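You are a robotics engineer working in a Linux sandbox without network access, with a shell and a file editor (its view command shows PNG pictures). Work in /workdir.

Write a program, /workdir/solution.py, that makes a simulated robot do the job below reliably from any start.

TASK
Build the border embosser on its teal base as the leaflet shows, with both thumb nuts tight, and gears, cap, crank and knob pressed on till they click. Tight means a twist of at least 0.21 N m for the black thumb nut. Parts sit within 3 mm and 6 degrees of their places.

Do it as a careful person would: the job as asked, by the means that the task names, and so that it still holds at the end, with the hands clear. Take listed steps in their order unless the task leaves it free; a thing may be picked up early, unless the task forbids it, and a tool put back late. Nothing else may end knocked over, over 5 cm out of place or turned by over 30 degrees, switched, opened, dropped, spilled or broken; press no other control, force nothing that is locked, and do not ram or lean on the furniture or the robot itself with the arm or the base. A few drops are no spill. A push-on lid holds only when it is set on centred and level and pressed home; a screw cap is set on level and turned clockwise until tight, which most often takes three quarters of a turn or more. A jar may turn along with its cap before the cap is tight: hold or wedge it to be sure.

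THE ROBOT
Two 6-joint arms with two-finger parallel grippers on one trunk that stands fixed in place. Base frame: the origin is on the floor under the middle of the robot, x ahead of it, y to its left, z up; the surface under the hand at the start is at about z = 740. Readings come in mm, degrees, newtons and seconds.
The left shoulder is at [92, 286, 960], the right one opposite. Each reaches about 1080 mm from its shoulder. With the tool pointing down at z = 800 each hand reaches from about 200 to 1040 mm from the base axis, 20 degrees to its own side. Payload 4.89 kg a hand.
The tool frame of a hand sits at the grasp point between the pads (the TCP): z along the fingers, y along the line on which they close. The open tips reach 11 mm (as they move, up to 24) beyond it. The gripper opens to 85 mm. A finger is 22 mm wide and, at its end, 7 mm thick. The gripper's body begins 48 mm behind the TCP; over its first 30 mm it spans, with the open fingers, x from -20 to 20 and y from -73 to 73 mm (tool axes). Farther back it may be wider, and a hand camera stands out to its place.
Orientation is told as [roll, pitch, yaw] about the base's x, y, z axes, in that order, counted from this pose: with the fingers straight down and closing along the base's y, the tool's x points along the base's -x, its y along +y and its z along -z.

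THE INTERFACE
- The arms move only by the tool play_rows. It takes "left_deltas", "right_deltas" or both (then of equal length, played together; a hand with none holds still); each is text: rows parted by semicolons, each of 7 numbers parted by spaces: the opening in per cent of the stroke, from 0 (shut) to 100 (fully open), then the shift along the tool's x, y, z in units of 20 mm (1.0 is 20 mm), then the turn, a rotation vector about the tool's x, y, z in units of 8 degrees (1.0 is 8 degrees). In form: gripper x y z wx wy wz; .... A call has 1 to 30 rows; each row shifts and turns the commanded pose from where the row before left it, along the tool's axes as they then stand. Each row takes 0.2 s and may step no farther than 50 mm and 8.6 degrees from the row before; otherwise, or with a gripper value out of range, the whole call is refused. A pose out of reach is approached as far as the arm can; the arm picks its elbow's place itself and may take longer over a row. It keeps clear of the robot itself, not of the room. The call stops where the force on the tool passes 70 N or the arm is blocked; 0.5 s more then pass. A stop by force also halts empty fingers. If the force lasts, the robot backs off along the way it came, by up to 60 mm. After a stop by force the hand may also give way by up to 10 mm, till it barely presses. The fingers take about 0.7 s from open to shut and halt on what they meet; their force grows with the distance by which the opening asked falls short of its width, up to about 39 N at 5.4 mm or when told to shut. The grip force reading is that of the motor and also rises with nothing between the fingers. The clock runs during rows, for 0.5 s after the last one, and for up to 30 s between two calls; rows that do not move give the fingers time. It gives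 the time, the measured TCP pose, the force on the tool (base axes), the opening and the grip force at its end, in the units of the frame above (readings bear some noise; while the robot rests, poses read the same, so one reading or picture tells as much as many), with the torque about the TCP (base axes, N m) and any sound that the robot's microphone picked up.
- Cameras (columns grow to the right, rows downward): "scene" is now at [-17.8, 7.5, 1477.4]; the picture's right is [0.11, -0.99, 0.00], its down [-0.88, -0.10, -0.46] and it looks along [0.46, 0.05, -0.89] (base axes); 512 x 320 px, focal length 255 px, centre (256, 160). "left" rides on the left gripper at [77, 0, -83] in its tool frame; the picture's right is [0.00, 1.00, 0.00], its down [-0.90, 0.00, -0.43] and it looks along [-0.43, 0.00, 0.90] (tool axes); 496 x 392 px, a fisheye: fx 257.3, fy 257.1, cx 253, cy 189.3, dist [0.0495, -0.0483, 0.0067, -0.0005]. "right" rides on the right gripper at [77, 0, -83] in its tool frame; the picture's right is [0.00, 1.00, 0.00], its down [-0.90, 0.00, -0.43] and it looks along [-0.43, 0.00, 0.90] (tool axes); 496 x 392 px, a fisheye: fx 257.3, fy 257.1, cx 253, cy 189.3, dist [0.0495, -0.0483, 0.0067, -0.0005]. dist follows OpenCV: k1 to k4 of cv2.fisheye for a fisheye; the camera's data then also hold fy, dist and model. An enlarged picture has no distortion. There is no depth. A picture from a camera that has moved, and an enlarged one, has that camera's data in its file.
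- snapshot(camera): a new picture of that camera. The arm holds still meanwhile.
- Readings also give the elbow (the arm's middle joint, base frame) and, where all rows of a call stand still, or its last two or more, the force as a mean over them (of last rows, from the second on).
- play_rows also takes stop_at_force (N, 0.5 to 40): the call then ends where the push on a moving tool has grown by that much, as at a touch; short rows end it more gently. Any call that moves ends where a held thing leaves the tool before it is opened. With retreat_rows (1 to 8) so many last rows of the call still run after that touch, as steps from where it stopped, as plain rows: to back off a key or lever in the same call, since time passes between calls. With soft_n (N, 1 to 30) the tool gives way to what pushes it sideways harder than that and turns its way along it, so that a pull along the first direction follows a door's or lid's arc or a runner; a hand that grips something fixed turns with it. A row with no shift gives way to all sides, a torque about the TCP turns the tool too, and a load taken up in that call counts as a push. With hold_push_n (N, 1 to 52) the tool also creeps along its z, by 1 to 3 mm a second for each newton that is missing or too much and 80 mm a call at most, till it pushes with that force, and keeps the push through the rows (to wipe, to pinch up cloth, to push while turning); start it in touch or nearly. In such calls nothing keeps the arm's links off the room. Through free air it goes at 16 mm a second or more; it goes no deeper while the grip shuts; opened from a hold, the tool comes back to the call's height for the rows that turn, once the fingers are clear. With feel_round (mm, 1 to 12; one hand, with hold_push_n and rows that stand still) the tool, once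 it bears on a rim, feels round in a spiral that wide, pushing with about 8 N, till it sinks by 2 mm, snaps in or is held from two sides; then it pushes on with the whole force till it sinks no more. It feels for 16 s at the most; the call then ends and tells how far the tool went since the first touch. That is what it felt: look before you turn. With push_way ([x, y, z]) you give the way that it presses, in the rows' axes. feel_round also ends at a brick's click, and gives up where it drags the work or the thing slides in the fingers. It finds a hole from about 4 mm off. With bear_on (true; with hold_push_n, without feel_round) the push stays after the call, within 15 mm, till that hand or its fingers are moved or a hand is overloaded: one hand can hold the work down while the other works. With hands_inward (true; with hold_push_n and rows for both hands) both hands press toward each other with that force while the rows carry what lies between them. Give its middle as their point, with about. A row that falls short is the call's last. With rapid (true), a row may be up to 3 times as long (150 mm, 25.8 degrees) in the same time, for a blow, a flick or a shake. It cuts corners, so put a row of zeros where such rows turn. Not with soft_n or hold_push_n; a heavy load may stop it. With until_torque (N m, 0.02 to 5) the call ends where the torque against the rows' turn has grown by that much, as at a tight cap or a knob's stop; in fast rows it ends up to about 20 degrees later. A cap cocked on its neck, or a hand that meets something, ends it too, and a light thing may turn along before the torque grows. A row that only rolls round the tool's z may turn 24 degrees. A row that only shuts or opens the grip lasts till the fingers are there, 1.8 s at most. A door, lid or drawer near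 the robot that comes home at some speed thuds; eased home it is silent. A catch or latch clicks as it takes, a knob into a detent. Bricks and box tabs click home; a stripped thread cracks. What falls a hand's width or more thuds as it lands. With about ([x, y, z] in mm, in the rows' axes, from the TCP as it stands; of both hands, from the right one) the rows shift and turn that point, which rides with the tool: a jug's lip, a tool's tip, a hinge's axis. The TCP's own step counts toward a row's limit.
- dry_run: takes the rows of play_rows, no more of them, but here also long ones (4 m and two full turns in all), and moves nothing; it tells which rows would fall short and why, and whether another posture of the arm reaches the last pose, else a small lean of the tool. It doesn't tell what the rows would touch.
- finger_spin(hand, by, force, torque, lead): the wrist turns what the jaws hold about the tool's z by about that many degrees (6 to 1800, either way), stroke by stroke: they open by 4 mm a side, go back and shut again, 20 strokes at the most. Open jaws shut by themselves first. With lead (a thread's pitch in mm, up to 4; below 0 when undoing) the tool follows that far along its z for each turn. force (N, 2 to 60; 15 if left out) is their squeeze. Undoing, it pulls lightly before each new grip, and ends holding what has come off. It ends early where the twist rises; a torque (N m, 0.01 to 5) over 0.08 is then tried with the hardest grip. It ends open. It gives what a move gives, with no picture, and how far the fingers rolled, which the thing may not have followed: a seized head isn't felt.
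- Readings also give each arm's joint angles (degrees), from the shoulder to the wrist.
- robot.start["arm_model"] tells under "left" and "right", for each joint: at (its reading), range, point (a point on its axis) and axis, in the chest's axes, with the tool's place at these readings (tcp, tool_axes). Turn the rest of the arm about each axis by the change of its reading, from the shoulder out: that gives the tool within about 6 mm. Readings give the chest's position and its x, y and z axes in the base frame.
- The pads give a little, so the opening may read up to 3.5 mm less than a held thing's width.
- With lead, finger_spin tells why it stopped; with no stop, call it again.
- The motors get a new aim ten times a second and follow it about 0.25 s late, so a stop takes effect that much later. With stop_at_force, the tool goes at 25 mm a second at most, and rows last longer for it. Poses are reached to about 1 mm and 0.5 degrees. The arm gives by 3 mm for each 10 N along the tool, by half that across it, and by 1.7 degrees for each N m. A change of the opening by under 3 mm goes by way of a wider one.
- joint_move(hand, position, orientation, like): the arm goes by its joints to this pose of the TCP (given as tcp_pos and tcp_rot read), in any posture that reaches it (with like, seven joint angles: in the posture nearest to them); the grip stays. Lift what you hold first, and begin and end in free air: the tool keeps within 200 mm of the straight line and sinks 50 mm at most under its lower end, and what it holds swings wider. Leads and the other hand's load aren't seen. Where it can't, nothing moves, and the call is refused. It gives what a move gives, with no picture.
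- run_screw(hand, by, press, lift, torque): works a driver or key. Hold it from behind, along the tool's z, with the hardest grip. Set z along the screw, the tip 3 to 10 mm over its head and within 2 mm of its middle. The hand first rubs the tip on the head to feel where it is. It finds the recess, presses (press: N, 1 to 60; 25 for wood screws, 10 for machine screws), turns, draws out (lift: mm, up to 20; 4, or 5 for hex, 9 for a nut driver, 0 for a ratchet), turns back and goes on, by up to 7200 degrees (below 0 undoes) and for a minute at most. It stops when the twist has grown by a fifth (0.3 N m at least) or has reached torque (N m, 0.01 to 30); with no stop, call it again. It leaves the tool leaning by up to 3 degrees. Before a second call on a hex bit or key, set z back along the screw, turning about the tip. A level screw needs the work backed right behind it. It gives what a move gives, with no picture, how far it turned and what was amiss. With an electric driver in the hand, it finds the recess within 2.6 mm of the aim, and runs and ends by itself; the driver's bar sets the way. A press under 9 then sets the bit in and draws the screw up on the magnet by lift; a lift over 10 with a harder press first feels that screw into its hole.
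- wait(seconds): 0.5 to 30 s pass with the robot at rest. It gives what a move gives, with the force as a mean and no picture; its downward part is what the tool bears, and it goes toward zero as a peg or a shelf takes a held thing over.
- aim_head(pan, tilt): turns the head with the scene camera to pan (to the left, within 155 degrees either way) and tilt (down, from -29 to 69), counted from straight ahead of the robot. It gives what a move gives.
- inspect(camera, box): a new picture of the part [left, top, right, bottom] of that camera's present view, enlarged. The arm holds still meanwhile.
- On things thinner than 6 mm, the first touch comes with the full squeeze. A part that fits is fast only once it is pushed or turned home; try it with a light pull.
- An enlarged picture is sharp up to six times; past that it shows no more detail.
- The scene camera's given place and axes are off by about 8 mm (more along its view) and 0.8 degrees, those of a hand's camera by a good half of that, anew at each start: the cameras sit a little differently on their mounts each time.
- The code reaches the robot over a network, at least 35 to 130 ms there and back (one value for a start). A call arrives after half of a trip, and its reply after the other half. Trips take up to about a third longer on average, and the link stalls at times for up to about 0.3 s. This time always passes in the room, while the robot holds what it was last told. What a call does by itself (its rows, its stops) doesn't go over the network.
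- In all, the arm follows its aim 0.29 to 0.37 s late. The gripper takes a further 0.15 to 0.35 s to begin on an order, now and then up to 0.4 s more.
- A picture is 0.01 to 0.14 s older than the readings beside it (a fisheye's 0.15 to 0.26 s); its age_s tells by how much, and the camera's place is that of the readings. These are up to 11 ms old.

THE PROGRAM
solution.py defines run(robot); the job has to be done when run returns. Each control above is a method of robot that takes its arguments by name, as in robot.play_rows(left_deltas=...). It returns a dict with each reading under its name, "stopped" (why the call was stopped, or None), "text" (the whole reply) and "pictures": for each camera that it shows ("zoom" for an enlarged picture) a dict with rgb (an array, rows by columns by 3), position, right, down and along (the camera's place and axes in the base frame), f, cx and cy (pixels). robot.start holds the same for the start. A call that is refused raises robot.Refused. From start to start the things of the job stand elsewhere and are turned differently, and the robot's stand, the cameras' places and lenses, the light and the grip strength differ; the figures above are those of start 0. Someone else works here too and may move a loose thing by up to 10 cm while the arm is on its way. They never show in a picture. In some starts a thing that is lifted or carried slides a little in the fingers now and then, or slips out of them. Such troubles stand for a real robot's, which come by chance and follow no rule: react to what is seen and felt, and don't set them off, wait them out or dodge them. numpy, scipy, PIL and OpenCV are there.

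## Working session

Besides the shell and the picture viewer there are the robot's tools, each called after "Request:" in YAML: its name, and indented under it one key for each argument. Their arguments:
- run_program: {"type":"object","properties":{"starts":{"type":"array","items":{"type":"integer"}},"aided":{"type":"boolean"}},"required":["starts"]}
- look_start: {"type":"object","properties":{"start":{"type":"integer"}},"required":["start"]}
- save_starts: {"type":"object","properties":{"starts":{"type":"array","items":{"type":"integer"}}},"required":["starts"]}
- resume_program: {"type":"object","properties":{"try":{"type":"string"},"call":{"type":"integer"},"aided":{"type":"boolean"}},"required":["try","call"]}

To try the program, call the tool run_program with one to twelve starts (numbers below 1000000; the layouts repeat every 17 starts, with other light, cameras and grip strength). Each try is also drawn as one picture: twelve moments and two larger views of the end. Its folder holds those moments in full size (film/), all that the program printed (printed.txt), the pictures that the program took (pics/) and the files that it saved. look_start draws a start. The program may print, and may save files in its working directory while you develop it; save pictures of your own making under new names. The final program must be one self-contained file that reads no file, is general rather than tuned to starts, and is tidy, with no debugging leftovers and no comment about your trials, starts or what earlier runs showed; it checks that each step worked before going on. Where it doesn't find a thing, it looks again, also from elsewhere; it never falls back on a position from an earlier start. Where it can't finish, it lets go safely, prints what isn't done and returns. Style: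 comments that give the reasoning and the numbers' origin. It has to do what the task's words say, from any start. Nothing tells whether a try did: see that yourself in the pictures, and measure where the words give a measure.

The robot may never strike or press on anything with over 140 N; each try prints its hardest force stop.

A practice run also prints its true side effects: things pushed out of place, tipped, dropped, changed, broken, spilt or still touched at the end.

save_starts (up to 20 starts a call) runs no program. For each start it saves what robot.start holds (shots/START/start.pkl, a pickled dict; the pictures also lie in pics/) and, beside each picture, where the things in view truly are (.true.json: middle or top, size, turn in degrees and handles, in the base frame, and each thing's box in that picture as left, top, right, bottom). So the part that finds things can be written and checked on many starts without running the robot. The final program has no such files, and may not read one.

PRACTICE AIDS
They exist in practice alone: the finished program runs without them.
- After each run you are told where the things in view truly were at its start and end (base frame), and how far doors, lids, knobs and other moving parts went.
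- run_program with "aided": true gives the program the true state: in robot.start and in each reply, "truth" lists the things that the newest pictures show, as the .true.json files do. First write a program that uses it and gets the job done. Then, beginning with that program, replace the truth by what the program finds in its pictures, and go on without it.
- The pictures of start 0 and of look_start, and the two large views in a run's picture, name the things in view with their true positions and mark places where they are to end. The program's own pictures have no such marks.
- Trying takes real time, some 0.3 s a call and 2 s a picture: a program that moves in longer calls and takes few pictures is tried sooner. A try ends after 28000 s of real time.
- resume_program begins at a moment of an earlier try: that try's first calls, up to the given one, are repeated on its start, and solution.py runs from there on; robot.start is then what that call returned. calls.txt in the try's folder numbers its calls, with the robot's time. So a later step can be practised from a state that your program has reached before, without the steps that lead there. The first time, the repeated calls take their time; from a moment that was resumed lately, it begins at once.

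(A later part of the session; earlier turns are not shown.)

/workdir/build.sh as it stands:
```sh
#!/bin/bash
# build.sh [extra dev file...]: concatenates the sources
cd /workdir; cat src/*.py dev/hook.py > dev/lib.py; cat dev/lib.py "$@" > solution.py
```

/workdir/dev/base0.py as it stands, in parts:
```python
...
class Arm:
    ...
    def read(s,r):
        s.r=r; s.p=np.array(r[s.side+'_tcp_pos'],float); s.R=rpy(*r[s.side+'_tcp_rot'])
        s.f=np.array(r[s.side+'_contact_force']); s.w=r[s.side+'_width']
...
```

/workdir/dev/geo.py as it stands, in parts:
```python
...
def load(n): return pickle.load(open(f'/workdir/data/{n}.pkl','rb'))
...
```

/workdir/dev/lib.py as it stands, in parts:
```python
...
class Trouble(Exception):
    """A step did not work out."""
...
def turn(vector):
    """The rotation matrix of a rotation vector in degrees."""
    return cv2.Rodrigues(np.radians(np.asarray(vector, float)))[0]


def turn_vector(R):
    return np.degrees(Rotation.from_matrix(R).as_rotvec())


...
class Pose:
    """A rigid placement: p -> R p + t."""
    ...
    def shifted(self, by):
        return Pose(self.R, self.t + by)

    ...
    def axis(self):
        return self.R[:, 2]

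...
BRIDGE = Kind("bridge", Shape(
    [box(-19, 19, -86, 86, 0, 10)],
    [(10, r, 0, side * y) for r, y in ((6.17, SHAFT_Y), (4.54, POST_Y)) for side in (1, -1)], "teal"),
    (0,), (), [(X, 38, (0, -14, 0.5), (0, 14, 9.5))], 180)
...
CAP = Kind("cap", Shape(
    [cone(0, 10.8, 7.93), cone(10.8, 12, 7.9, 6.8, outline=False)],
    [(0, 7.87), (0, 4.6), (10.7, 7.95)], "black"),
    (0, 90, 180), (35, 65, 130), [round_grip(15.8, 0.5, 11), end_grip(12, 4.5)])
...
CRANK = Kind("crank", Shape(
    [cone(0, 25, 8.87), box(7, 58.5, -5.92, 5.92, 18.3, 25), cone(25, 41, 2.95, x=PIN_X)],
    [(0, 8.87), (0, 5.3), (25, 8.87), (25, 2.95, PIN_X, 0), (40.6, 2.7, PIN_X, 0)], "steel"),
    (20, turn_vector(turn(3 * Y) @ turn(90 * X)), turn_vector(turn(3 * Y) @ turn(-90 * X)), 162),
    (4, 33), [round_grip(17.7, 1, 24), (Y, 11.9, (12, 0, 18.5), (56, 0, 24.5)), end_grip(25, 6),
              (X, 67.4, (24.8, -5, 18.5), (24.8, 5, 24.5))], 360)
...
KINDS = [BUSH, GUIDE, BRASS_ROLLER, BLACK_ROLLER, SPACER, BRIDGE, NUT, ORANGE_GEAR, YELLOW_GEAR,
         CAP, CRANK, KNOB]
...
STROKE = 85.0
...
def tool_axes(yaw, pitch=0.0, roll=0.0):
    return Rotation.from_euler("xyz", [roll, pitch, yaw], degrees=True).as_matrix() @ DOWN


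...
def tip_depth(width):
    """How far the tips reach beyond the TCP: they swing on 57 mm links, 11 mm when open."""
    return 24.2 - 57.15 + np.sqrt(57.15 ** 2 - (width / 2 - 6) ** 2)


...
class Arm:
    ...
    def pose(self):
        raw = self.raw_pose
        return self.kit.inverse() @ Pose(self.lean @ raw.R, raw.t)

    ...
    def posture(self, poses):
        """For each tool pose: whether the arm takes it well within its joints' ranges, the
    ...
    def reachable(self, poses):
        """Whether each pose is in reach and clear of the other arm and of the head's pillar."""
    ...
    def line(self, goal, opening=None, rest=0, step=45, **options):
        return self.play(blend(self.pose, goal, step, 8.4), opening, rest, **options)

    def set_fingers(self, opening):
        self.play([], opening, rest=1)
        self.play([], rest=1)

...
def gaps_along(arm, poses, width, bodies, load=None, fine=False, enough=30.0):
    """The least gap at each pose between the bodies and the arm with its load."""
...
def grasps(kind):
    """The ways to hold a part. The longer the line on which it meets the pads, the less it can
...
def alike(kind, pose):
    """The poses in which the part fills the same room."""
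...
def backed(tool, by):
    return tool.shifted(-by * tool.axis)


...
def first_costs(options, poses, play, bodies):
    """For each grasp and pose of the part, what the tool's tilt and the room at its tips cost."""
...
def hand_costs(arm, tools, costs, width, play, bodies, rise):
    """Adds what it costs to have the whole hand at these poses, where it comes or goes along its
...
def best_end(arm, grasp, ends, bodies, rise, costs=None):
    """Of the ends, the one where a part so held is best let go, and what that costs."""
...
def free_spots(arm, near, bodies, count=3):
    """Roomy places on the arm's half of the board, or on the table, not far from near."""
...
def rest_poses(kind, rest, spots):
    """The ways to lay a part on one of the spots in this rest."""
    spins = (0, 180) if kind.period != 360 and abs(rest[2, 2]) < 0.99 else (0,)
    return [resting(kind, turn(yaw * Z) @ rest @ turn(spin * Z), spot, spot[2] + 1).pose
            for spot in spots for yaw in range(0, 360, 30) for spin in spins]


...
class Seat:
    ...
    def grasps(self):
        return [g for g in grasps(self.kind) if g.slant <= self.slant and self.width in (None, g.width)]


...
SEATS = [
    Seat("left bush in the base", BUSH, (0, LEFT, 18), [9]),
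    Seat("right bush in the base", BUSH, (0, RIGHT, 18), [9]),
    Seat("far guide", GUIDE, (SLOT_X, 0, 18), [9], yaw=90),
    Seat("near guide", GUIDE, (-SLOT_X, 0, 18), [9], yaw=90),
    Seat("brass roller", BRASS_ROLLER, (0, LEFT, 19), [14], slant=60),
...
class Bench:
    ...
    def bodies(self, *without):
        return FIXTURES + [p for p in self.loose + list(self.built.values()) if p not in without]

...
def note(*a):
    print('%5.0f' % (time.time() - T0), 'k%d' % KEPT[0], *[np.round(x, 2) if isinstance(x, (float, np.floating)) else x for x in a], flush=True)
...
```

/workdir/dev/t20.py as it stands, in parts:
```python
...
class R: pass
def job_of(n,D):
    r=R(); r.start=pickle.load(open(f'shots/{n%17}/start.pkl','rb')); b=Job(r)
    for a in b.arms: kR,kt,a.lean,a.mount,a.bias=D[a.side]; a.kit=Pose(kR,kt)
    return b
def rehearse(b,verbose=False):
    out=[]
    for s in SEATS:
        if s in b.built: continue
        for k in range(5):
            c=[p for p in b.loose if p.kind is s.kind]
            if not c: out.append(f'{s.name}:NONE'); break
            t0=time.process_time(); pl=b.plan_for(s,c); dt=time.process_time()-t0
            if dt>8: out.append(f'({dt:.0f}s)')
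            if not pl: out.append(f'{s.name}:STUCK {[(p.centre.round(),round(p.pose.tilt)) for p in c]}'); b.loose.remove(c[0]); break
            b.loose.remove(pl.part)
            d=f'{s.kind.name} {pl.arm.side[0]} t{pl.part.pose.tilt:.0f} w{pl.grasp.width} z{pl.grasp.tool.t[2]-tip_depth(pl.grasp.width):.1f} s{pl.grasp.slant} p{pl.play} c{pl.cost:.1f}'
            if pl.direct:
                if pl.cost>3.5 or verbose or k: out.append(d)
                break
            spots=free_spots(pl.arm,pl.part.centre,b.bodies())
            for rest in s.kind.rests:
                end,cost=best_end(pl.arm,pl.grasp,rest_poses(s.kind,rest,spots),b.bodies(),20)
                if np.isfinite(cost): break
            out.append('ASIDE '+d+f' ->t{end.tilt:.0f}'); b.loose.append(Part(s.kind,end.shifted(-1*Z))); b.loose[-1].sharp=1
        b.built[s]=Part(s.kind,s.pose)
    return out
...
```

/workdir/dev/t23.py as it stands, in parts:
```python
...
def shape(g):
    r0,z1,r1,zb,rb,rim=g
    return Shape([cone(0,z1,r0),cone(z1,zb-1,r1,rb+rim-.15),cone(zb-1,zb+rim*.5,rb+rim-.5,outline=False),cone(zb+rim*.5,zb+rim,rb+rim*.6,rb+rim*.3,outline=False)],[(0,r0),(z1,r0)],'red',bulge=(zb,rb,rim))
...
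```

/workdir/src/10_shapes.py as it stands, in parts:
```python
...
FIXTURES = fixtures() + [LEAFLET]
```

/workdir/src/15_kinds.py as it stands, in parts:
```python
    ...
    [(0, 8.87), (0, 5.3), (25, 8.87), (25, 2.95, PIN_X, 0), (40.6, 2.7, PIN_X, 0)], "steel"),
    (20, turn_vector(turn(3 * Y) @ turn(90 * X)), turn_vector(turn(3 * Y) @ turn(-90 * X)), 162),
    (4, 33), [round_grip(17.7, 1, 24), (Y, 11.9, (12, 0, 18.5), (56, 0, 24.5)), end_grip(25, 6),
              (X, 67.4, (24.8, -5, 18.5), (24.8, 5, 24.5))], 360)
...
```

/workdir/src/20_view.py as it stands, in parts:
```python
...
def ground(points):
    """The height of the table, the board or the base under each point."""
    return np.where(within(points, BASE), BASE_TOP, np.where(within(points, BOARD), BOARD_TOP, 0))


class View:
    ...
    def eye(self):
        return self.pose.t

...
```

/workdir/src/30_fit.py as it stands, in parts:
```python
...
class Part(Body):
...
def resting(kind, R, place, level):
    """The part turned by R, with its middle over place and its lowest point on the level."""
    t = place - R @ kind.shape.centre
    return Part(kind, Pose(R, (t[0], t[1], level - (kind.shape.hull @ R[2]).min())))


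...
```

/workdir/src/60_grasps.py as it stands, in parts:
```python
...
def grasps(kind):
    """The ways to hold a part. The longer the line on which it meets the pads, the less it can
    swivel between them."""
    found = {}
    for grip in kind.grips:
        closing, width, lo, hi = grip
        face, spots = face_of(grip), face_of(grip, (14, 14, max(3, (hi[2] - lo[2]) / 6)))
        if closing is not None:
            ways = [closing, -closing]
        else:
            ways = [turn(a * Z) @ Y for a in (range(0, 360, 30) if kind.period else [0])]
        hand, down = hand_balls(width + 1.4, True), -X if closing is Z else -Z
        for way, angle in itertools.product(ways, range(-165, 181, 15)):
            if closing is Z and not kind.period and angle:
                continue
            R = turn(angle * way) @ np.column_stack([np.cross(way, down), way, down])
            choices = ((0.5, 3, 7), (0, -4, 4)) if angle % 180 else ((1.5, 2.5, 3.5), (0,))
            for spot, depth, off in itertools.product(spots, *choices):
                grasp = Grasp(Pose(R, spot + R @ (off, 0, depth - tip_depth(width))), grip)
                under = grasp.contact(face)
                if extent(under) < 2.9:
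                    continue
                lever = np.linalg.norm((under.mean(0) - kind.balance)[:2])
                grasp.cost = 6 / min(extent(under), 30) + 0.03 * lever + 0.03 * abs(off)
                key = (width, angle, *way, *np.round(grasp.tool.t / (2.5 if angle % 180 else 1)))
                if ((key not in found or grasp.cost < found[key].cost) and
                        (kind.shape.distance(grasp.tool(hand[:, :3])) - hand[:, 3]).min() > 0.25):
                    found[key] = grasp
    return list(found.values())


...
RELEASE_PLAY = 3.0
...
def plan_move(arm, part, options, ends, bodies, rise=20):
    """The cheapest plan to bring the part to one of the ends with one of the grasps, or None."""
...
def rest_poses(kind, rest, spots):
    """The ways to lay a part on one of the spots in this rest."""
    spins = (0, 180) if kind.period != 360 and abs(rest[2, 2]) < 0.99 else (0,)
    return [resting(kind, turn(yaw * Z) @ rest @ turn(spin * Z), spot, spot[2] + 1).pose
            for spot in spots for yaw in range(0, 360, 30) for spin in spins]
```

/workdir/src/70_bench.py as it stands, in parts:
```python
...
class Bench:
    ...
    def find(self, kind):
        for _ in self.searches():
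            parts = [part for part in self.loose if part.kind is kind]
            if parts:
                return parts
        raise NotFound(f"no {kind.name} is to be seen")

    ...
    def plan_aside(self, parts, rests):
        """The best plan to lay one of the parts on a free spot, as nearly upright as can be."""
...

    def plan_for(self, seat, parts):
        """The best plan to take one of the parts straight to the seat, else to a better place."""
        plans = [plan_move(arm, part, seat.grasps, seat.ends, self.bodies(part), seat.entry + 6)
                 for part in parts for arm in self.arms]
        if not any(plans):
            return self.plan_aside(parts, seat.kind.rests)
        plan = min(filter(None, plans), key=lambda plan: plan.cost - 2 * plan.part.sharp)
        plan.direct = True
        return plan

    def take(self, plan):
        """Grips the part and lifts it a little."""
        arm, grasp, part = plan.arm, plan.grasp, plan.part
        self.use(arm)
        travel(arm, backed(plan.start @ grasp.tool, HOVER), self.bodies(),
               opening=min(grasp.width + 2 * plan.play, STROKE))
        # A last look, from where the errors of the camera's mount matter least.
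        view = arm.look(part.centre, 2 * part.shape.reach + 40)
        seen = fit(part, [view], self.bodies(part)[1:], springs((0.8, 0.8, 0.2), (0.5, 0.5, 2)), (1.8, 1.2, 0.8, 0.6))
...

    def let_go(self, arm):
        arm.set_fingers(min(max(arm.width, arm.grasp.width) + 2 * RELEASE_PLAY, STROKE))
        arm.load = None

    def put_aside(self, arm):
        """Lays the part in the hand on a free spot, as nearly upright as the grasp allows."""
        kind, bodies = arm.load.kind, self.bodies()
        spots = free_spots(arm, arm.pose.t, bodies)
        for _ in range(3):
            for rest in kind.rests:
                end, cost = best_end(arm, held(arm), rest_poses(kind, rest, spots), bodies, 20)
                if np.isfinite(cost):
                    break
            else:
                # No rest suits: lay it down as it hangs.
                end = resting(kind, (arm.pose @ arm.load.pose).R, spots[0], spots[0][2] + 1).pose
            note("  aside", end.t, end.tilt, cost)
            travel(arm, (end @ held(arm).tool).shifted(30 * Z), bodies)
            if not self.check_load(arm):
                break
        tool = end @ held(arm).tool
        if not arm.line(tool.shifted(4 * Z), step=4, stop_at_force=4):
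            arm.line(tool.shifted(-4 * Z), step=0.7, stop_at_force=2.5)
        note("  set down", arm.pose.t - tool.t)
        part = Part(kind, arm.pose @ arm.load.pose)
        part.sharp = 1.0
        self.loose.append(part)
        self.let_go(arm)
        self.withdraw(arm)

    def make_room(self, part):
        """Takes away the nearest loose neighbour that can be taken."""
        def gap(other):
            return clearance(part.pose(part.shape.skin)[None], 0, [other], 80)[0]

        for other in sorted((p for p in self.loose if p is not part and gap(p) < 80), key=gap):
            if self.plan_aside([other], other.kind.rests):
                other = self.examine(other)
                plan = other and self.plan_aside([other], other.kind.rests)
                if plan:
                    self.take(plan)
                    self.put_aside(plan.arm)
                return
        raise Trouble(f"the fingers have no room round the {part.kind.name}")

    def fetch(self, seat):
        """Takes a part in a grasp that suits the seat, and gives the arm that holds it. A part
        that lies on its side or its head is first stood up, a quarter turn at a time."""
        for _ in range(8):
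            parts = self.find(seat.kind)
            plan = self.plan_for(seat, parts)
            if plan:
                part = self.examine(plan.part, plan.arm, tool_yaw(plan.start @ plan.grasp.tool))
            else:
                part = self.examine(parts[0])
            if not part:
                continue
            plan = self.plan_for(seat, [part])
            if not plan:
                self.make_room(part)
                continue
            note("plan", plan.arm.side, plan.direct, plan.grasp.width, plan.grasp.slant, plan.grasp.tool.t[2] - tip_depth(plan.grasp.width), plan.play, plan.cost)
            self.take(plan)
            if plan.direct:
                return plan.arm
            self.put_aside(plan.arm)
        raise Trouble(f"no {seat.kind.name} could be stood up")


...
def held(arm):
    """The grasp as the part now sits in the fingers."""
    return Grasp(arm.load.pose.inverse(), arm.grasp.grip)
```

```bash
cd /workdir && export OMP_NUM_THREADS=1 && cat > dev/t24.py <<'E'
from t20 import *
D=load(17)
want=sys.argv[1:]
for kind in KINDS:
    if kind is BRIDGE or want and not any(w in kind.name for w in want): continue
    seat=[s for s in SEATS if s.kind is kind][-1]
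    for R_ in kind.rests:
        b=job_of(17,D); b.built={s:Part(s.kind,s.pose) for s in SEATS if s is not seat and SEATS.index(s)<SEATS.index(seat)}
        b.loose=[resting(kind,turn(37*Z)@R_,np.array([-70,170,0.]),11)]
        import t20; t0=time.process_time()
        print(kind.name,round(b.loose[0].pose.tilt),[o for o in rehearse(b,True) if 'NONE' not in o],round(time.process_time()-t0),flush=True)
E
(python dev/t24.py bush guide roller spacer > tmp/a.txt 2>&1 & python dev/t24.py nut orange cap crank knob > tmp/b.txt 2>&1; wait; cat tmp/a.txt tmp/b.txt | sed "s/ASIDE //g; s/'//g")
```

```text
bush 0 [bush r t0 w20.8 z10.5 s0 p5 c3.0] 1
bush 63 [bush l t63 w20.8 z5.3 s30 p5 c3.3 ->t0, bush r t0 w20.8 z10.5 s0 p5 c3.0] 2
bush 90 [bush l t90 w20.8 z1.6 s45 p5 c4.7 ->t0, bush r t0 w20.8 z10.5 s0 p5 c3.0] 2
bush 180 [bush l t180 w11.7 z-37.3 s120 p5 c5.2 ->t90, bush l t90 w20.8 z1.6 s45 p5 c4.7 ->t0, bush r t0 w20.8 z10.5 s0 p5 c3.0] 2
guide 0 [guide r t0 w11.9 z21.0 s0 p5 c0.9] 2
guide 90 [guide l t90 w29.8 z8.8 s90 p5 c1.2 ->t90, guide l t90 w29.8 z23.3 s45 p5 c4.1 ->t0, guide l t0 w11.9 z21.0 s0 p5 c1.0] 4
guide 90 [guide l t90 w11.9 z23.1 s45 p5 c3.7 ->t0, guide r t0 w11.9 z21.0 s0 p5 c0.9] 2
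guide 180 [guide r t180 w11.9 z-22.5 s135 p5 c3.6 ->t90, guide r t90 w48.6 z3.1 s90 p5 c4.2 ->t90, guide r t90 w29.8 z-6.8 s90 p5 c1.2 ->t90, guide l t90 w29.8 z11.2 s60 p5 c4.2 ->t0, guide l t0 w29.8 z21.0 s0 p5 c0.9] 11
brass roller 0 [brass roller r t0 w7.7 z66.0 s0 p5 c0.8] 1
brass roller 90 [brass roller l t90 w7.7 z83.8 s45 p5 c3.6] 1
black roller 0 [black roller r t0 w7.7 z69.5 s0 p5 c0.9] 1
black roller 90 [black roller l t90 w7.7 z77.8 s45 p5 c3.7] 1
spacer 0 [spacer r t0 w17.7 z16.2 s0 p5 c1.3] 1
spacer 90 [spacer r t90 w17.7 z30.6 s45 p5 c4.1 ->t0, spacer r t0 w17.7 z16.2 s0 p5 c1.3] 2
thumb nut 0 [thumb nut l t0 w28.3 z7.8 s0 p5 c1.4] 1
thumb nut 44 [thumb nut l t44 w28.3 z8.6 s0 p5 c2.7] 0
thumb nut 90 [thumb nut l t90 w28.3 z3.1 s45 p5 c4.2 ->t0, thumb nut r t0 w28.3 z7.8 s0 p5 c1.4] 2
thumb nut 180 [thumb nut r t180 w28.3 z-31.7 s135 p5 c4.8 ->t90, thumb nut l t90 w28.3 z-3.3 s75 p5 c2.0 ->t44, thumb nut l t44 w28.3 z3.1 s45 p5 c2.6 ->t0, thumb nut l t0 w28.3 z7.8 s0 p5 c1.4] 3
orange gear 0 [orange gear r t0 w17.6 z10.5 s0 p5 c2.3] 1
orange gear 90 [orange gear l t90 w17.6 z9.6 s45 p5 c5.5 ->t0, orange gear r t0 w17.6 z10.5 s0 p5 c2.3] 1
orange gear 147 [orange gear r t147 w34.6 z-28.1 s120 p5 c2.7 ->t90, orange gear l t90 w16 z-16.2 s90 p5 c1.1 ->t90, orange gear l t90 w34.6 z-1.6 s60 p5 c5.5 ->t0, orange gear l t0 w17.6 z10.5 s0 p5 c2.3] 3
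orange gear 180 [orange gear r t180 w34.6 z-35.1 s135 p5 c4.5 ->t90, orange gear l t90 w16 z-16.2 s90 p5 c1.2 ->t90, orange gear r t90 w34.6 z-1.6 s60 p5 c5.2 ->t0, orange gear r t0 w17.6 z10.5 s0 p5 c2.3] 3
cap 0 [cap l t0 w15.8 z3.2 s0 p5 c2.3] 1
cap 90 [cap r t90 w15.8 z-15.8 s90 p5 c1.3 ->t90, cap r t90 w15.8 z-15.8 s90 p5 c1.3 ->t90, cap r t90 w15.8 z-15.8 s90 p5 c1.3 ->t90, cap r t90 w15.8 z-15.8 s90 p5 c1.3 ->t90, cap r t90 w15.8 z-15.8 s90 p5 c1.3 ->t90] 5
cap 180 [cap r t180 w15.8 z-40.1 s180 p5 c1.9 ->t180, cap r t180 w15.8 z-40.1 s180 p5 c1.9 ->t180, cap r t180 w15.8 z-40.1 s180 p5 c1.9 ->t180, cap r t180 w15.8 z-40.1 s180 p5 c1.9 ->t180, cap r t180 w15.8 z-40.1 s180 p5 c1.9 ->t180] 9
crank 20 [crank l t20 w17.7 z7.2 s0 p5 c2.3] 3
crank 90 [crank r t90 w25 z-11.3 s90 p5 c1.7 ->t90, crank r t90 w25 z-11.3 s90 p5 c1.7 ->t90, crank r t90 w25 z-11.3 s90 p5 c1.7 ->t90, crank r t90 w25 z-11.3 s90 p5 c1.7 ->t90, crank r t90 w25 z-11.3 s90 p5 c1.7 ->t90] 8
crank 90 [crank r t90 w25 z-11.3 s90 p5 c1.7 ->t90, crank r t90 w25 z-11.3 s90 p5 c1.7 ->t90, crank r t90 w25 z-11.3 s90 p5 c1.7 ->t90, crank r t90 w25 z-11.3 s90 p5 c1.7 ->t90, crank r t90 w25 z-11.3 s90 p5 c1.7 ->t90] 12
crank 162 [crank r t162 w11.9 z-25.6 s165 p5 c1.1 ->t162, crank l t162 w17.7 z-29.3 s135 p5 c6.4 ->t90, crank l t90 w25 z-11.3 s90 p5 c1.9 ->t90, crank l t90 w25 z-11.3 s90 p5 c1.7 ->t90, crank l t90 w25 z-11.3 s90 p5 c1.7 ->t90] 12
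knob 0 [knob l t0 w21.9 z23.5 s0 p5 c1.6] 1
knob 86 [knob l t86 w21.9 z17.6 s45 p5 c4.2 ->t0, knob l t0 w21.9 z23.5 s0 p5 c1.6] 2
knob 180 [knob r t180 w17.8 z-23.8 s135 p5 c4.0 ->t86, knob l t86 w21.9 z9.3 s60 p5 c6.0 ->t0, knob l t0 w21.9 z23.5 s0 p5 c1.6] 2
```

```bash
cd /workdir && export OMP_NUM_THREADS=1 && cat > dev/t25.py <<'E'
from t20 import *
D=load(17); b=job_of(17,D); arm=b.arms[0]
def dbg(kind,R0,R1,sel):
    part=resting(kind,turn(37*Z)@R0,np.array([-70,170,0.]),11); b.loose=[part]; bodies=b.bodies(part)
    ends=rest_poses(kind,R1,free_spots(arm,part.centre,bodies)); starts=alike(kind,part.pose)
    G=[g for g in grasps(kind) if sel(g)]
    give=first_costs(G,ends,3,bodies); take=first_costs(G,starts,5,bodies)
    for g,a,c in zip(G,take,give):
        r=''
        if np.isfinite(a.min()+c.min()): r=(hand_costs(arm,[p@g.tool for p in starts],a,g.width,5,bodies,20).min().round(1),best_end(arm,g,ends,bodies,20,c)[1].round(1))
        print(g.width,g.slant,g.tool.R[:,1].round(1),g.tool(tip_depth(g.width)*Z).round(1),round(g.cost,1),a.min().round(1),c.min().round(1),r)
dbg(CAP,CAP.rests[1],CAP.rests[0],lambda g:g.slant in(45,60) and g.tool.R[0,2]>0 and g.width>13)
print()
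dbg(CRANK,CRANK.rests[1],np.eye(3),lambda g:g.slant in(45,) and g.tool.R[0,1]>.99)
E
python dev/t25.py
```

```text
15.8 60 [0. 1. 0.] [0.4 0.  0.2] 0.6 0.9 inf 
15.8 60 [0. 1. 0.] [2.4 0.  3.7] 0.7 1.6 inf 
15.8 60 [0. 1. 0.] [-1.6  0.  -3.2] 1.0 0.8 inf 
15.8 60 [0. 1. 0.] [ 2.6  0.  -1. ] 0.6 1.6 inf 
15.8 60 [0. 1. 0.] [ 0.6  0.  -4.5] 1.0 0.9 inf 
15.8 60 [0. 1. 0.] [ 6.1  0.  -3. ] 0.6 inf inf 
15.8 60 [0. 1. 0.] [8.1 0.  0.5] 0.7 inf inf 
15.8 60 [0. 1. 0.] [ 4.1  0.  -6.5] 1.0 inf inf 
15.8 60 [0. 1. 0.] [0.4 0.  2.9] 0.8 0.9 inf 
15.8 60 [0. 1. 0.] [2.6 0.  4.2] 0.6 1.6 inf 
15.8 60 [0. 1. 0.] [-1.6  0.  -0.6] 1.0 0.8 inf 
15.8 60 [0. 1. 0.] [2.6 0.  1.6] 0.6 1.6 inf 
15.8 60 [0. 1. 0.] [ 0.6  0.  -1.8] 0.7 0.9 inf 
15.8 60 [0. 1. 0.] [ 6.1  0.  -0.4] 0.6 inf inf 
15.8 60 [0. 1. 0.] [8.1 0.  3.1] 0.7 inf inf 
15.8 60 [0. 1. 0.] [ 4.1  0.  -3.8] 0.7 inf inf 
15.8 60 [0. 1. 0.] [0.4 0.  5.5] 1.3 0.9 inf 
15.8 60 [0. 1. 0.] [4.6 0.  7.7] 0.7 inf 3.2 
15.8 60 [0. 1. 0.] [-1.6  0.   2. ] 1.4 0.8 inf 
15.8 60 [0. 1. 0.] [6.1 0.  2.2] 0.6 inf inf 
15.8 60 [0. 1. 0.] [8.1 0.  5.7] 0.7 inf inf 
15.8 60 [0. 1. 0.] [ 4.6  0.  10.3] 0.9 inf 2.6 
15.8 60 [0. 1. 0.] [6.1 0.  4.9] 0.6 inf inf 
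15.8 60 [0. 1. 0.] [8.1 0.  8.3] 0.7 inf 3.2 
15.8 60 [0. 1. 0.] [ 4.6  0.  13. ] 1.4 inf 2.4 
15.8 60 [0. 1. 0.] [6.1 0.  7.5] 0.6 inf inf 
15.8 60 [0. 1. 0.] [ 8.1  0.  11. ] 1.0 inf 2.5 
15.8 45 [0. 1. 0.] [0.4 0.  0.1] 0.6 2.3 inf 
15.8 45 [0. 1. 0.] [3.2 0.  3. ] 0.7 inf inf 
15.8 45 [0. 1. 0.] [-2.5  0.  -2.7] 0.9 1.5 inf 
15.8 45 [0. 1. 0.] [ 2.1  0.  -1.6] 0.6 inf inf 
15.8 45 [0. 1. 0.] [4.9 0.  0.8] 0.6 inf inf 
15.8 45 [0. 1. 0.] [-0.7  0.  -4.4] 0.9 1.6 inf 
15.8 45 [0. 1. 0.] [ 4.9  0.  -4.4] 0.6 inf inf 
15.8 45 [0. 1. 0.] [ 7.8  0.  -1.6] 0.7 inf inf 
15.8 45 [0. 1. 0.] [ 2.1  0.  -7.3] 0.9 inf inf 
15.8 45 [0. 1. 0.] [0.4 0.  2.8] 0.8 2.3 inf 
15.8 45 [0. 1. 0.] [3.2 0.  5.6] 0.9 inf inf 
15.8 45 [0. 1. 0.] [-2.5  0.  -0.1] 0.9 1.5 inf 
15.8 45 [0. 1. 0.] [2.1 0.  1. ] 0.6 inf inf 
15.8 45 [0. 1. 0.] [4.9 0.  3.4] 0.6 inf inf 
15.8 45 [0. 1. 0.] [-0.7  0.  -1.8] 0.7 1.6 inf 
15.8 45 [0. 1. 0.] [ 4.9  0.  -1.8] 0.6 inf inf 
15.8 45 [0. 1. 0.] [7.8 0.  1. ] 0.7 inf inf 
15.8 45 [0. 1. 0.] [ 2.1  0.  -4.7] 0.7 inf inf 
15.8 45 [0. 1. 0.] [0.4 0.  5.4] 1.3 2.3 inf 
15.8 45 [0. 1. 0.] [3.2 0.  8.2] 1.4 inf 1.6 
15.8 45 [0. 1. 0.] [-2.5  0.   2.6] 1.4 1.5 inf 
15.8 45 [0. 1. 0.] [4.9 0.  6.1] 0.7 inf 2.3 
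15.8 45 [0. 1. 0.] [7.8 0.  3.6] 0.7 inf inf 
15.8 45 [0. 1. 0.] [4.9 0.  9.1] 1.2 inf 1.5 
15.8 45 [0. 1. 0.] [7.8 0.  6.3] 0.7 inf 2.3 
15.8 45 [0. 1. 0.] [7.8 0.  8.9] 0.9 inf 1.5 

17.7 45 [ 1. -0. -0.] [ 0.   2.5 -2.2] 1.3 1.7 inf 
17.7 45 [ 1. -0. -0.] [ 0.   0.7 -3.9] 1.3 1.8 inf 
17.7 45 [ 1. -0. -0.] [-0.  -2.1 -6.8] 1.3 inf inf 
17.7 45 [ 1. -0.  0.] [-0.  -2.5 -2.2] 1.3 inf inf 
17.7 45 [ 1. -0.  0.] [-0.  -0.7 -3.9] 1.3 inf inf 
17.7 45 [ 1. -0.  0.] [ 0.   2.1 -6.8] 1.3 inf inf 
67.4 45 [1. 0. 0.] [24.8 -5.4 18.1] 0.8 inf 1.3 
67.4 45 [1. 0. 0.] [24.8 -7.1 19.4] 0.8 inf 1.3 
67.4 45 [1. 0. 0.] [24.8 -2.5 15.3] 0.9 inf 1.4 
67.4 45 [1. 0. 0.] [24.8 -7.1 16.4] 0.8 inf 1.4 
67.4 45 [1. 0. 0.] [24.8 -9.9 19.6] 0.8 inf 1.3 
67.4 45 [1. 0. 0.] [24.8 -4.3 13.6] 0.9 inf 1.4 
67.4 45 [1. 0. 0.] [24.8 -9.9 13.6] 0.8 inf 1.4 
67.4 45 [1. 0. 0.] [ 24.8 -12.8  16.4] 0.9 inf 1.4 
67.4 45 [1. 0. 0.] [24.8 -7.1 10.7] 0.9 inf 1.4 
67.4 45 [1. 0. 0.] [24.8 -5.4 21.1] 0.8 inf 1.3 
67.4 45 [1. 0. 0.] [24.8 -7.1 22.4] 0.8 inf 1.3 
67.4 45 [1. 0. 0.] [24.8 -2.5 18.3] 0.9 inf 1.3 
67.4 45 [1. 0. 0.] [24.8 -9.9 22.2] 0.9 inf 1.3 
67.4 45 [1. 0. 0.] [24.8 -4.3 16.6] 0.9 inf 1.4 
67.4 45 [1. 0. 0.] [24.8 -9.9 16.6] 0.8 inf 1.4 
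67.4 45 [1. 0. 0.] [ 24.8 -12.8  19.4] 0.9 inf 1.3 
67.4 45 [1. 0. 0.] [24.8 -7.1 13.7] 0.9 inf 1.4 
67.4 45 [1. 0. 0.] [24.8 -5.4 24.1] 0.8 inf 1.3 
67.4 45 [1. 0. 0.] [24.8 -8.2 27. ] 1.1 inf 1.3 
67.4 45 [1. 0. 0.] [24.8 -2.8 19.4] 0.9 inf 1.3 
67.4 45 [1. 0. 0.] [24.8 -9.9 25.2] 1.1 inf 1.3 
67.4 45 [1. 0. 0.] [ 24.8 -12.8  22.4] 1.0 inf 1.3 
67.4 45 [1. 0. 0.] [24.8 -7.1 16.7] 0.9 inf 1.3 
67.4 45 [1. 0. 0.] [24.8  4.6 18.1] 1.0 1.7 1.3 (np.float64(inf), np.float64(1.7))
67.4 45 [1. 0. 0.] [24.8  2.9 19.4] 1.0 2.0 1.3 (np.float64(inf), np.float64(1.7))
67.4 45 [1. 0. 0.] [24.8  7.5 15.3] 1.3 1.6 1.4 (np.float64(inf), np.float64(1.7))
67.4 45 [1. 0. 0.] [24.8  2.9 16.4] 0.9 2.0 1.4 (np.float64(inf), np.float64(1.7))
67.4 45 [1. 0. 0.] [24.8  0.1 19.6] 0.9 inf 1.3 
67.4 45 [1. 0. 0.] [24.8  5.7 13.6] 1.3 1.7 1.4 (np.float64(inf), np.float64(1.7))
67.4 45 [1. 0. 0.] [24.8  0.1 13.6] 0.8 inf 1.4 
67.4 45 [1. 0. 0.] [24.8  2.9 10.7] 1.0 2.0 1.4 (np.float64(inf), np.float64(1.8))
67.4 45 [1. 0. 0.] [24.8  4.6 21.1] 2.0 1.7 1.3 (np.float64(inf), np.float64(1.7))
67.4 45 [1. 0. 0.] [24.8  2.9 22.4] 2.0 2.0 1.3 (np.float64(inf), np.float64(1.7))
67.4 45 [1. 0. 0.] [24.8  7.5 18.3] 2.1 1.6 1.3 (np.float64(inf), np.float64(1.7))
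67.4 45 [1. 0. 0.] [24.8  0.1 22.2] 1.1 inf 1.3 
67.4 45 [1. 0. 0.] [24.8  5.7 16.6] 1.3 1.7 1.4 (np.float64(inf), np.float64(1.7))
67.4 45 [1. 0. 0.] [24.8  0.1 16.6] 0.8 inf 1.4 
67.4 45 [1. 0. 0.] [24.8  2.9 13.7] 1.0 2.0 1.4 (np.float64(inf), np.float64(1.7))
67.4 45 [1. 0. 0.] [24.8  0.1 25.2] 2.1 inf 1.3 
67.4 45 [1. 0. 0.] [24.8 -2.8 22.4] 1.0 inf 1.3 
67.4 45 [1. 0. 0.] [24.8  2.9 16.7] 1.0 2.0 1.3 (np.float64(inf), np.float64(1.7))
67.4 45 [1. 0. 0.] [24.8 -4.6 18.1] 1.0 inf 1.3 
67.4 45 [1. 0. 0.] [24.8 -7.5 15.3] 1.3 inf 1.4 
67.4 45 [1. 0. 0.] [24.8 -2.9 19.4] 1.0 inf 1.3 
67.4 45 [1. 0. 0.] [24.8 -2.9 16.4] 0.9 inf 1.4 
67.4 45 [1. 0. 0.] [24.8 -5.7 13.6] 1.3 inf 1.4 
67.4 45 [1. 0. 0.] [24.8 -0.1 19.6] 0.9 inf 1.3 
67.4 45 [1. 0. 0.] [24.8 -0.1 13.6] 0.8 inf 1.4 
67.4 45 [1. 0. 0.] [24.8 -2.9 10.7] 1.0 inf 1.4 
67.4 45 [1. 0. 0.] [24.8  2.5 15.3] 0.9 inf 1.4 
67.4 45 [1. 0. 0.] [24.8 -4.6 21.1] 2.0 inf 1.3 
67.4 45 [1. 0. 0.] [24.8 -7.5 18.3] 2.1 inf 1.3 
67.4 45 [1. 0. 0.] [24.8 -2.9 22.4] 2.0 inf 1.3 
67.4 45 [1. 0. 0.] [24.8 -5.7 16.6] 1.3 inf 1.4 
67.4 45 [1. 0. 0.] [24.8 -0.1 22.2] 1.1 inf 1.3 
67.4 45 [1. 0. 0.] [24.8 -0.1 16.6] 0.8 inf 1.4 
67.4 45 [1. 0. 0.] [24.8 -2.9 13.7] 1.0 inf 1.4 
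67.4 45 [1. 0. 0.] [24.8  2.8 19.4] 0.9 inf 1.3 
67.4 45 [1. 0. 0.] [24.8 -0.1 25.2] 2.1 inf 1.3 
67.4 45 [1. 0. 0.] [24.8 -2.9 16.7] 1.0 inf 1.3 
67.4 45 [1. 0. 0.] [24.8  2.8 22.4] 1.0 inf 1.3 
67.4 45 [1. 0. 0.] [24.8  5.4 18.1] 0.8 inf 1.3 
67.4 45 [1. 0. 0.] [24.8  7.1 19.4] 0.8 inf 1.3 
67.4 45 [1. 0. 0.] [24.8  7.1 16.4] 0.8 inf 1.4 
67.4 45 [1. 0. 0.] [24.8  4.3 13.6] 0.9 inf 1.4 
67.4 45 [1. 0. 0.] [24.8  9.9 19.6] 0.8 inf 1.3 
67.4 45 [1. 0. 0.] [24.8  9.9 13.6] 0.8 inf 1.4 
67.4 45 [1. 0. 0.] [24.8  7.1 10.7] 0.9 inf 1.4 
67.4 45 [1. 0. 0.] [24.8 12.8 16.4] 0.9 inf 1.4 
67.4 45 [1. 0. 0.] [24.8  5.4 21.1] 0.8 inf 1.3 
67.4 45 [1. 0. 0.] [24.8  2.5 18.3] 0.9 inf 1.3 
67.4 45 [1. 0. 0.] [24.8  7.1 22.4] 0.8 inf 1.3 
67.4 45 [1. 0. 0.] [24.8  4.3 16.6] 0.9 inf 1.4 
67.4 45 [1. 0. 0.] [24.8  9.9 22.2] 0.9 inf 1.3 
67.4 45 [1. 0. 0.] [24.8  9.9 16.6] 0.8 inf 1.4 
67.4 45 [1. 0. 0.] [24.8  7.1 13.7] 0.9 inf 1.4 
67.4 45 [1. 0. 0.] [24.8 12.8 19.4] 0.9 inf 1.3 
67.4 45 [1. 0. 0.] [24.8  5.4 24.1] 0.8 inf 1.3 
67.4 45 [1. 0. 0.] [24.8  8.2 27. ] 1.1 inf 1.3 
67.4 45 [1. 0. 0.] [24.8  9.9 25.2] 1.1 inf 1.3 
67.4 45 [1. 0. 0.] [24.8  7.1 16.7] 0.9 inf 1.3 
67.4 45 [1. 0. 0.] [24.8 12.8 22.4] 1.0 inf 1.3 
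```

```bash
cd /workdir && export OMP_NUM_THREADS=1 && python - <<'E'
p='src/60_grasps.py'; s=open(p).read()
s=s.replace("max(3, (hi[2] - lo[2]) / 6)))","np.clip((hi[2] - lo[2]) / 7, 1.5, 9)))")
s=s.replace("choices = ((0.5, 3, 7), (0, -4, 4)) if angle % 180 else ((1.5, 2.5, 3.5), (0,))","choices = ((0.5, 2, 4, 7), (0, -4, 4)) if angle % 180 else ((1.5, 2.5, 3.5), (0,))")
s=s.replace("(2.5 if angle % 180 else 1)))","(0.1 * kind.shape.reach + 0.5 if angle % 180 else 1)))")
s=s.replace('''    """The ways to lay a part on one of the spots in this rest."""''','''    """The ways to lay a part on one of the spots in this rest. If the fingertips land first, it
    drops the last 2 mm."""''').replace("spot, spot[2] + 1).pose\n            for spot in spots","spot, spot[2] + 2).pose\n            for spot in spots")
open(p,'w').write(s)
p='src/15_kinds.py'; s=open(p).read()
s=s.replace('''    (20, turn_vector(turn(3 * Y) @ turn(90 * X)), turn_vector(turn(3 * Y) @ turn(-90 * X)), 162),
    (4, 33), ''','''    (20, 0, turn_vector(turn(3 * Y) @ turn(90 * X)), turn_vector(turn(3 * Y) @ turn(-90 * X)), 162),
    (8, 33), ''')
open(p,'w').write(s)
p='src/70_bench.py'; s=open(p).read()
a=s.index("    def plan_for("); b=s.index("    def take(")
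s=s[:a]+'''    def plan_for(self, seat, parts, choosy=False):
        """The best plan to take one of the parts straight to the seat, else to a better place.
        If choosy, an awkward straight plan gives way to an easy detour."""
        plans = [plan_move(arm, part, seat.grasps, seat.ends, self.bodies(part), seat.entry + 6)
                 for part in parts for arm in self.arms]
        if not any(plans):
            return self.plan_aside(parts, seat.kind.rests)
        plan = min(filter(None, plans), key=lambda plan: plan.cost - 2 * plan.part.sharp)
        plan.direct = True
        detour = choosy and plan.cost > 5.5 and self.plan_aside(parts, seat.kind.rests)
        return detour if detour and detour.cost + 2 < plan.cost else plan

'''+s[b:]
s=s.replace('''        for _ in range(8):
            parts = self.find(seat.kind)
            plan = self.plan_for(seat, parts)
''','''        choosy = True
        for _ in range(8):
            parts = self.find(seat.kind)
            plan = self.plan_for(seat, parts, choosy)
''').replace('''            plan = self.plan_for(seat, [part])
''','''            plan = self.plan_for(seat, [part], choosy)
''').replace('''            self.put_aside(plan.arm)
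        raise Trouble(f"no {seat.kind.name} could be stood up")''','''            self.put_aside(plan.arm)
            choosy = False
        raise Trouble(f"no {seat.kind.name} could be stood up")''')
s=s.replace('''    def let_go(self, arm):
        arm.set_fingers(min(max(arm.width, arm.grasp.width) + 2 * RELEASE_PLAY, STROKE))
''','''    def let_go(self, arm, play=RELEASE_PLAY):
        arm.set_fingers(min(max(arm.width, arm.grasp.width) + 2 * play, STROKE))
''')
s=s.replace('''        kind, bodies = arm.load.kind, self.bodies()
        spots = free_spots(arm, arm.pose.t, bodies)
        for _ in range(3):
            for rest in kind.rests:
                end, cost = best_end(arm, held(arm), rest_poses(kind, rest, spots), bodies, 20)
                if np.isfinite(cost):
                    break
            else:
                # No rest suits: lay it down as it hangs.
                end = resting(kind, (arm.pose @ arm.load.pose).R, spots[0], spots[0][2] + 1).pose
            note("  aside", end.t, end.tilt, cost)
''','''        kind, bodies = arm.load.kind, self.bodies()
        spots = free_spots(arm, arm.pose.t, bodies)
        for _ in range(3):
            end = best_rest(arm, kind, held(arm), spots, bodies)
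            if end is None:
                # No rest suits: lay it down as it hangs.
                end = resting(kind, (arm.pose @ arm.load.pose).R, spots[0], spots[0][2] + 2).pose
            note("  aside", end.t, end.tilt)
''')
s=s.replace('''        if not arm.line(tool.shifted(4 * Z), step=4, stop_at_force=4):
            arm.line(tool.shifted(-4 * Z), step=0.7, stop_at_force=2.5)''','''        if not arm.line(tool.shifted(3 * Z), step=4, stop_at_force=4):
            arm.line(tool.shifted(-5 * Z), step=0.7, stop_at_force=2.5)''')
s=s.replace('''        self.loose.append(part)
        self.let_go(arm)
''','''        self.loose.append(part)
        self.let_go(arm, 7)
''')
open(p,'w').write(s)
p='src/60_grasps.py'; s=open(p).read()
s=s.rstrip('\n')+'''


def best_rest(arm, kind, grasp, spots, bodies):
    """Where a part so held is best laid down, or None. One that cannot be stood up at once is
    laid along x, so that the embosser is not in the way of the next grasp."""
    for rest in kind.rests:
        ends = rest_poses(kind, rest, spots)
        costs = first_costs([grasp], ends, RELEASE_PLAY, bodies)[0] + [3 * abs(e.axis[1]) for e in ends]
        end, cost = best_end(arm, grasp, ends, bodies, 20, costs)
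        if np.isfinite(cost):
            return end
    return None


'''
open(p,'w').write(s)
p='dev/t20.py'; s=open(p).read()
s=s.replace("pl=b.plan_for(s,c)","pl=b.plan_for(s,c,k==0)").replace('''            for rest in s.kind.rests:
                end,cost=best_end(pl.arm,pl.grasp,rest_poses(s.kind,rest,spots),b.bodies(),20)
                if np.isfinite(cost): break
''','''            end=best_rest(pl.arm,s.kind,pl.grasp,spots,b.bodies())
            if s.kind is CRANK and end.tilt<1: end=resting(CRANK,end.R@turn(20*Y),end(CRANK.shape.centre),ground(end.t)+2).pose
''').replace("end.shifted(-1*Z)","end.shifted(-2*Z)")
open(p,'w').write(s)
E
./build.sh; (python dev/t24.py bush guide roller spacer > tmp/a.txt 2>&1 & python dev/t24.py nut orange cap crank knob > tmp/b.txt 2>&1; wait; cat tmp/a.txt tmp/b.txt | sed "s/ASIDE //g; s/'//g; s/thumb //g; s/orange //g; s/ p5//g" | grep -v '^[a-z ]* 0 ')
```

```text
bush 63 [bush l t63 w20.8 z5.5 s30 c3.2 ->t0, bush r t0 w20.8 z10.5 s0 c3.0] 2
bush 90 [bush l t90 w20.8 z1.6 s45 c4.6 ->t0, bush r t0 w20.8 z10.5 s0 c3.0] 2
bush 180 [bush l t180 w11.7 z-36.8 s120 c5.0 ->t90, bush l t90 w20.8 z-10.5 s90 c2.2 ->t63, bush l t63 w20.8 z-1.0 s60 c5.3 ->t0, bush l t0 w20.8 z10.5 s0 c3.0] 3
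guide 90 [guide l t90 w29.8 z11.1 s90 c1.2 ->t90, guide r t90 w29.8 z12.8 s45 c3.9 ->t0, guide l t0 w29.8 z19.6 s0 c1.0] 5
guide 90 [guide l t90 w11.9 z26.1 s45 c3.7 ->t0, guide r t0 w11.9 z24.4 s0 c0.9] 2
guide 180 [guide r t180 w11.9 z-28.6 s135 c3.5 ->t90, guide r t90 w48.6 z3.1 s90 c4.1 ->t90, guide r t90 w29.8 z-9.1 s90 c1.1 ->t90, guide l t90 w29.8 z8.4 s60 c4.2 ->t0, guide l t0 w29.8 z19.6 s0 c0.9] 10
brass roller 90 [brass roller l t90 w7.7 z71.0 s45 c3.6] 1
black roller 90 [black roller l t90 w7.7 z73.1 s45 c3.7] 1
spacer 90 [spacer r t90 w17.7 z16.8 s45 c4.1 ->t0, spacer r t0 w17.7 z13.8 s0 c1.3] 2
nut 44 [nut l t44 w28.3 z7.2 s0 c2.8] 0
nut 90 [nut l t90 w28.3 z1.6 s45 c4.1 ->t0, nut r t0 w28.3 z6.6 s0 c1.4] 2
nut 180 [nut r t180 w28.3 z-32.2 s135 c4.6 ->t90, nut l t90 w28.3 z-6.7 s75 c2.0 ->t44, nut r t44 w28.3 z4.3 s45 c2.7 ->t0, nut l t0 w28.3 z6.6 s0 c1.4] 4
gear 90 [gear l t90 w34.6 z-0.3 s45 c5.0 ->t0, gear r t0 w17.6 z10.5 s0 c2.3] 1
gear 147 [gear r t147 w34.6 z-30.6 s120 c2.7 ->t90, gear l t90 w34.6 z-2.1 s60 c7.3 ->t0, gear l t0 w17.6 z10.5 s0 c2.3] 2
gear 180 [gear r t180 w34.6 z-33.1 s135 c4.4 ->t90, gear l t90 w17.6 z6.4 s60 c8.8 ->t0, gear l t0 w17.6 z10.5 s0 c2.3] 2
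cap 90 [cap l t90 w15.8 z1.0 s30 c6.3 ->t0, cap l t0 w15.8 z3.5 s0 c2.2] 1
cap 180 [cap l t180 w15.8 z-35.2 s120 c5.5 ->t90, cap l t90 w15.8 z-20.7 s90 c1.3 ->t90, cap l t90 w15.8 z-22.2 s90 c1.3 ->t90, cap l t90 w15.8 z-22.2 s90 c1.3 ->t90, cap l t90 w15.8 z-22.2 s90 c1.3 ->t90] 8
crank 20 [crank l t20 w17.7 z7.4 s0 c2.3] 5
crank 90 [crank r t90 w25 z-11.3 s90 c1.7 ->t90, crank l t90 w25 z-11.3 s90 c1.7 ->t90, crank l t90 w25 z-11.3 s90 c1.8 ->t90, crank l t90 w25 z-11.3 s90 c1.7 ->t90, crank l t90 w25 z-11.3 s90 c1.7 ->t90] 10
crank 90 [crank r t90 w25 z-11.3 s90 c1.7 ->t90, crank l t90 w25 z-11.3 s90 c1.7 ->t90, crank l t90 w67.4 z12.1 s45 c4.8 ->t20, crank l t20 w17.7 z7.4 s0 c2.3] 5
crank 162 [crank r t162 w11.9 z-25.6 s165 c1.1 ->t162, crank l t162 w17.7 z-28.9 s135 c6.1 ->t90, crank r t90 w25 z-11.3 s90 c1.7 ->t90, crank r t90 w67.4 z7.9 s45 c4.9 ->t20, crank l t20 w17.7 z7.4 s0 c2.3] 8
knob 86 [knob l t86 w21.9 z17.6 s45 c4.2 ->t0, knob l t0 w21.9 z23.5 s0 c1.6] 2
knob 180 [knob r t180 w17.8 z-23.8 s135 c4.0 ->t86, knob l t86 w21.9 z9.3 s60 c6.0 ->t0, knob l t0 w21.9 z23.5 s0 c1.6] 2
```

```bash
cd /workdir && export OMP_NUM_THREADS=1 && cat > dev/t25.py <<'E'
from t20 import *
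D=load(17); b=job_of(17,D); arm=b.arms[0]; print(arm.kit.t, free_spots(arm,np.array([-70,170,0.]),b.bodies()))
for spot in ([-70,170,20],[-130,400,9],[30,400,9]):
  for tilt in (30,45,60):
    for up in (1,-1):
        row=[]
        for az in range(0,360,30):
            # the tool's body lies toward azimuth az
            R_=turn(az*Z)@turn(tilt*Y)@tool_axes(0 if up>0 else 180)
            T=Pose(R_,np.array(spot)-R_[:,2]*18); poses=[T,backed(T,70)]
            fine,roll,_,_=arm.posture(poses); ok,_=arm.reachable(poses); g=gaps_along(arm,[backed(T,20)],30,FIXTURES)[0]
            row.append('J' if not fine.all() else 'S' if not ok.all() else 'c' if g<1 else '.')
        print(spot,tilt,'cam up' if up>0 else 'cam dn',''.join(row))
print(b.robot.start['arm_model']['left']['range'])
E
python dev/t25.py
```

```text
[427.31  80.33 740.39] [array([-70., 160.,  11.]), array([-130.,  280.,   11.]), array([-70., 380.,   0.])]
[-70, 170, 20] 30 cam up ....JJJ...c.
[-70, 170, 20] 30 cam dn J...JJJ...c.
[-70, 170, 20] 45 cam up ....JJJ...c.
[-70, 170, 20] 45 cam dn J...JJJ...cJ
[-70, 170, 20] 60 cam up c...JJJ..ccc
[-70, 170, 20] 60 cam dn JJccJJJccccJ
[-130, 400, 9] 30 cam up ....JJJJJJ..
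[-130, 400, 9] 30 cam dn .JJ.JJJJJJ..
[-130, 400, 9] 45 cam up ....JJJJJJ..
[-130, 400, 9] 45 cam dn .JJ.JJJJJJ..
[-130, 400, 9] 60 cam up .....JJJJ.c.
[-130, 400, 9] 60 cam dn JJJJJJJJJccc
[30, 400, 9] 30 cam up ......JJ....
[30, 400, 9] 30 cam dn .J....JJ....
[30, 400, 9] 45 cam up .....JJJ....
[30, 400, 9] 45 cam dn .J...JJJ....
[30, 400, 9] 60 cam up .....JJJ.c..
[30, 400, 9] 60 cam dn JJJccJJJcccc
[[-170.0, 170.0], [-95.0, 112.0], [0.0, 0.0], [2.0, 164.0], [-66.0, 273.0], [-170.0, 170.0], [-175.0, 175.0]]
```

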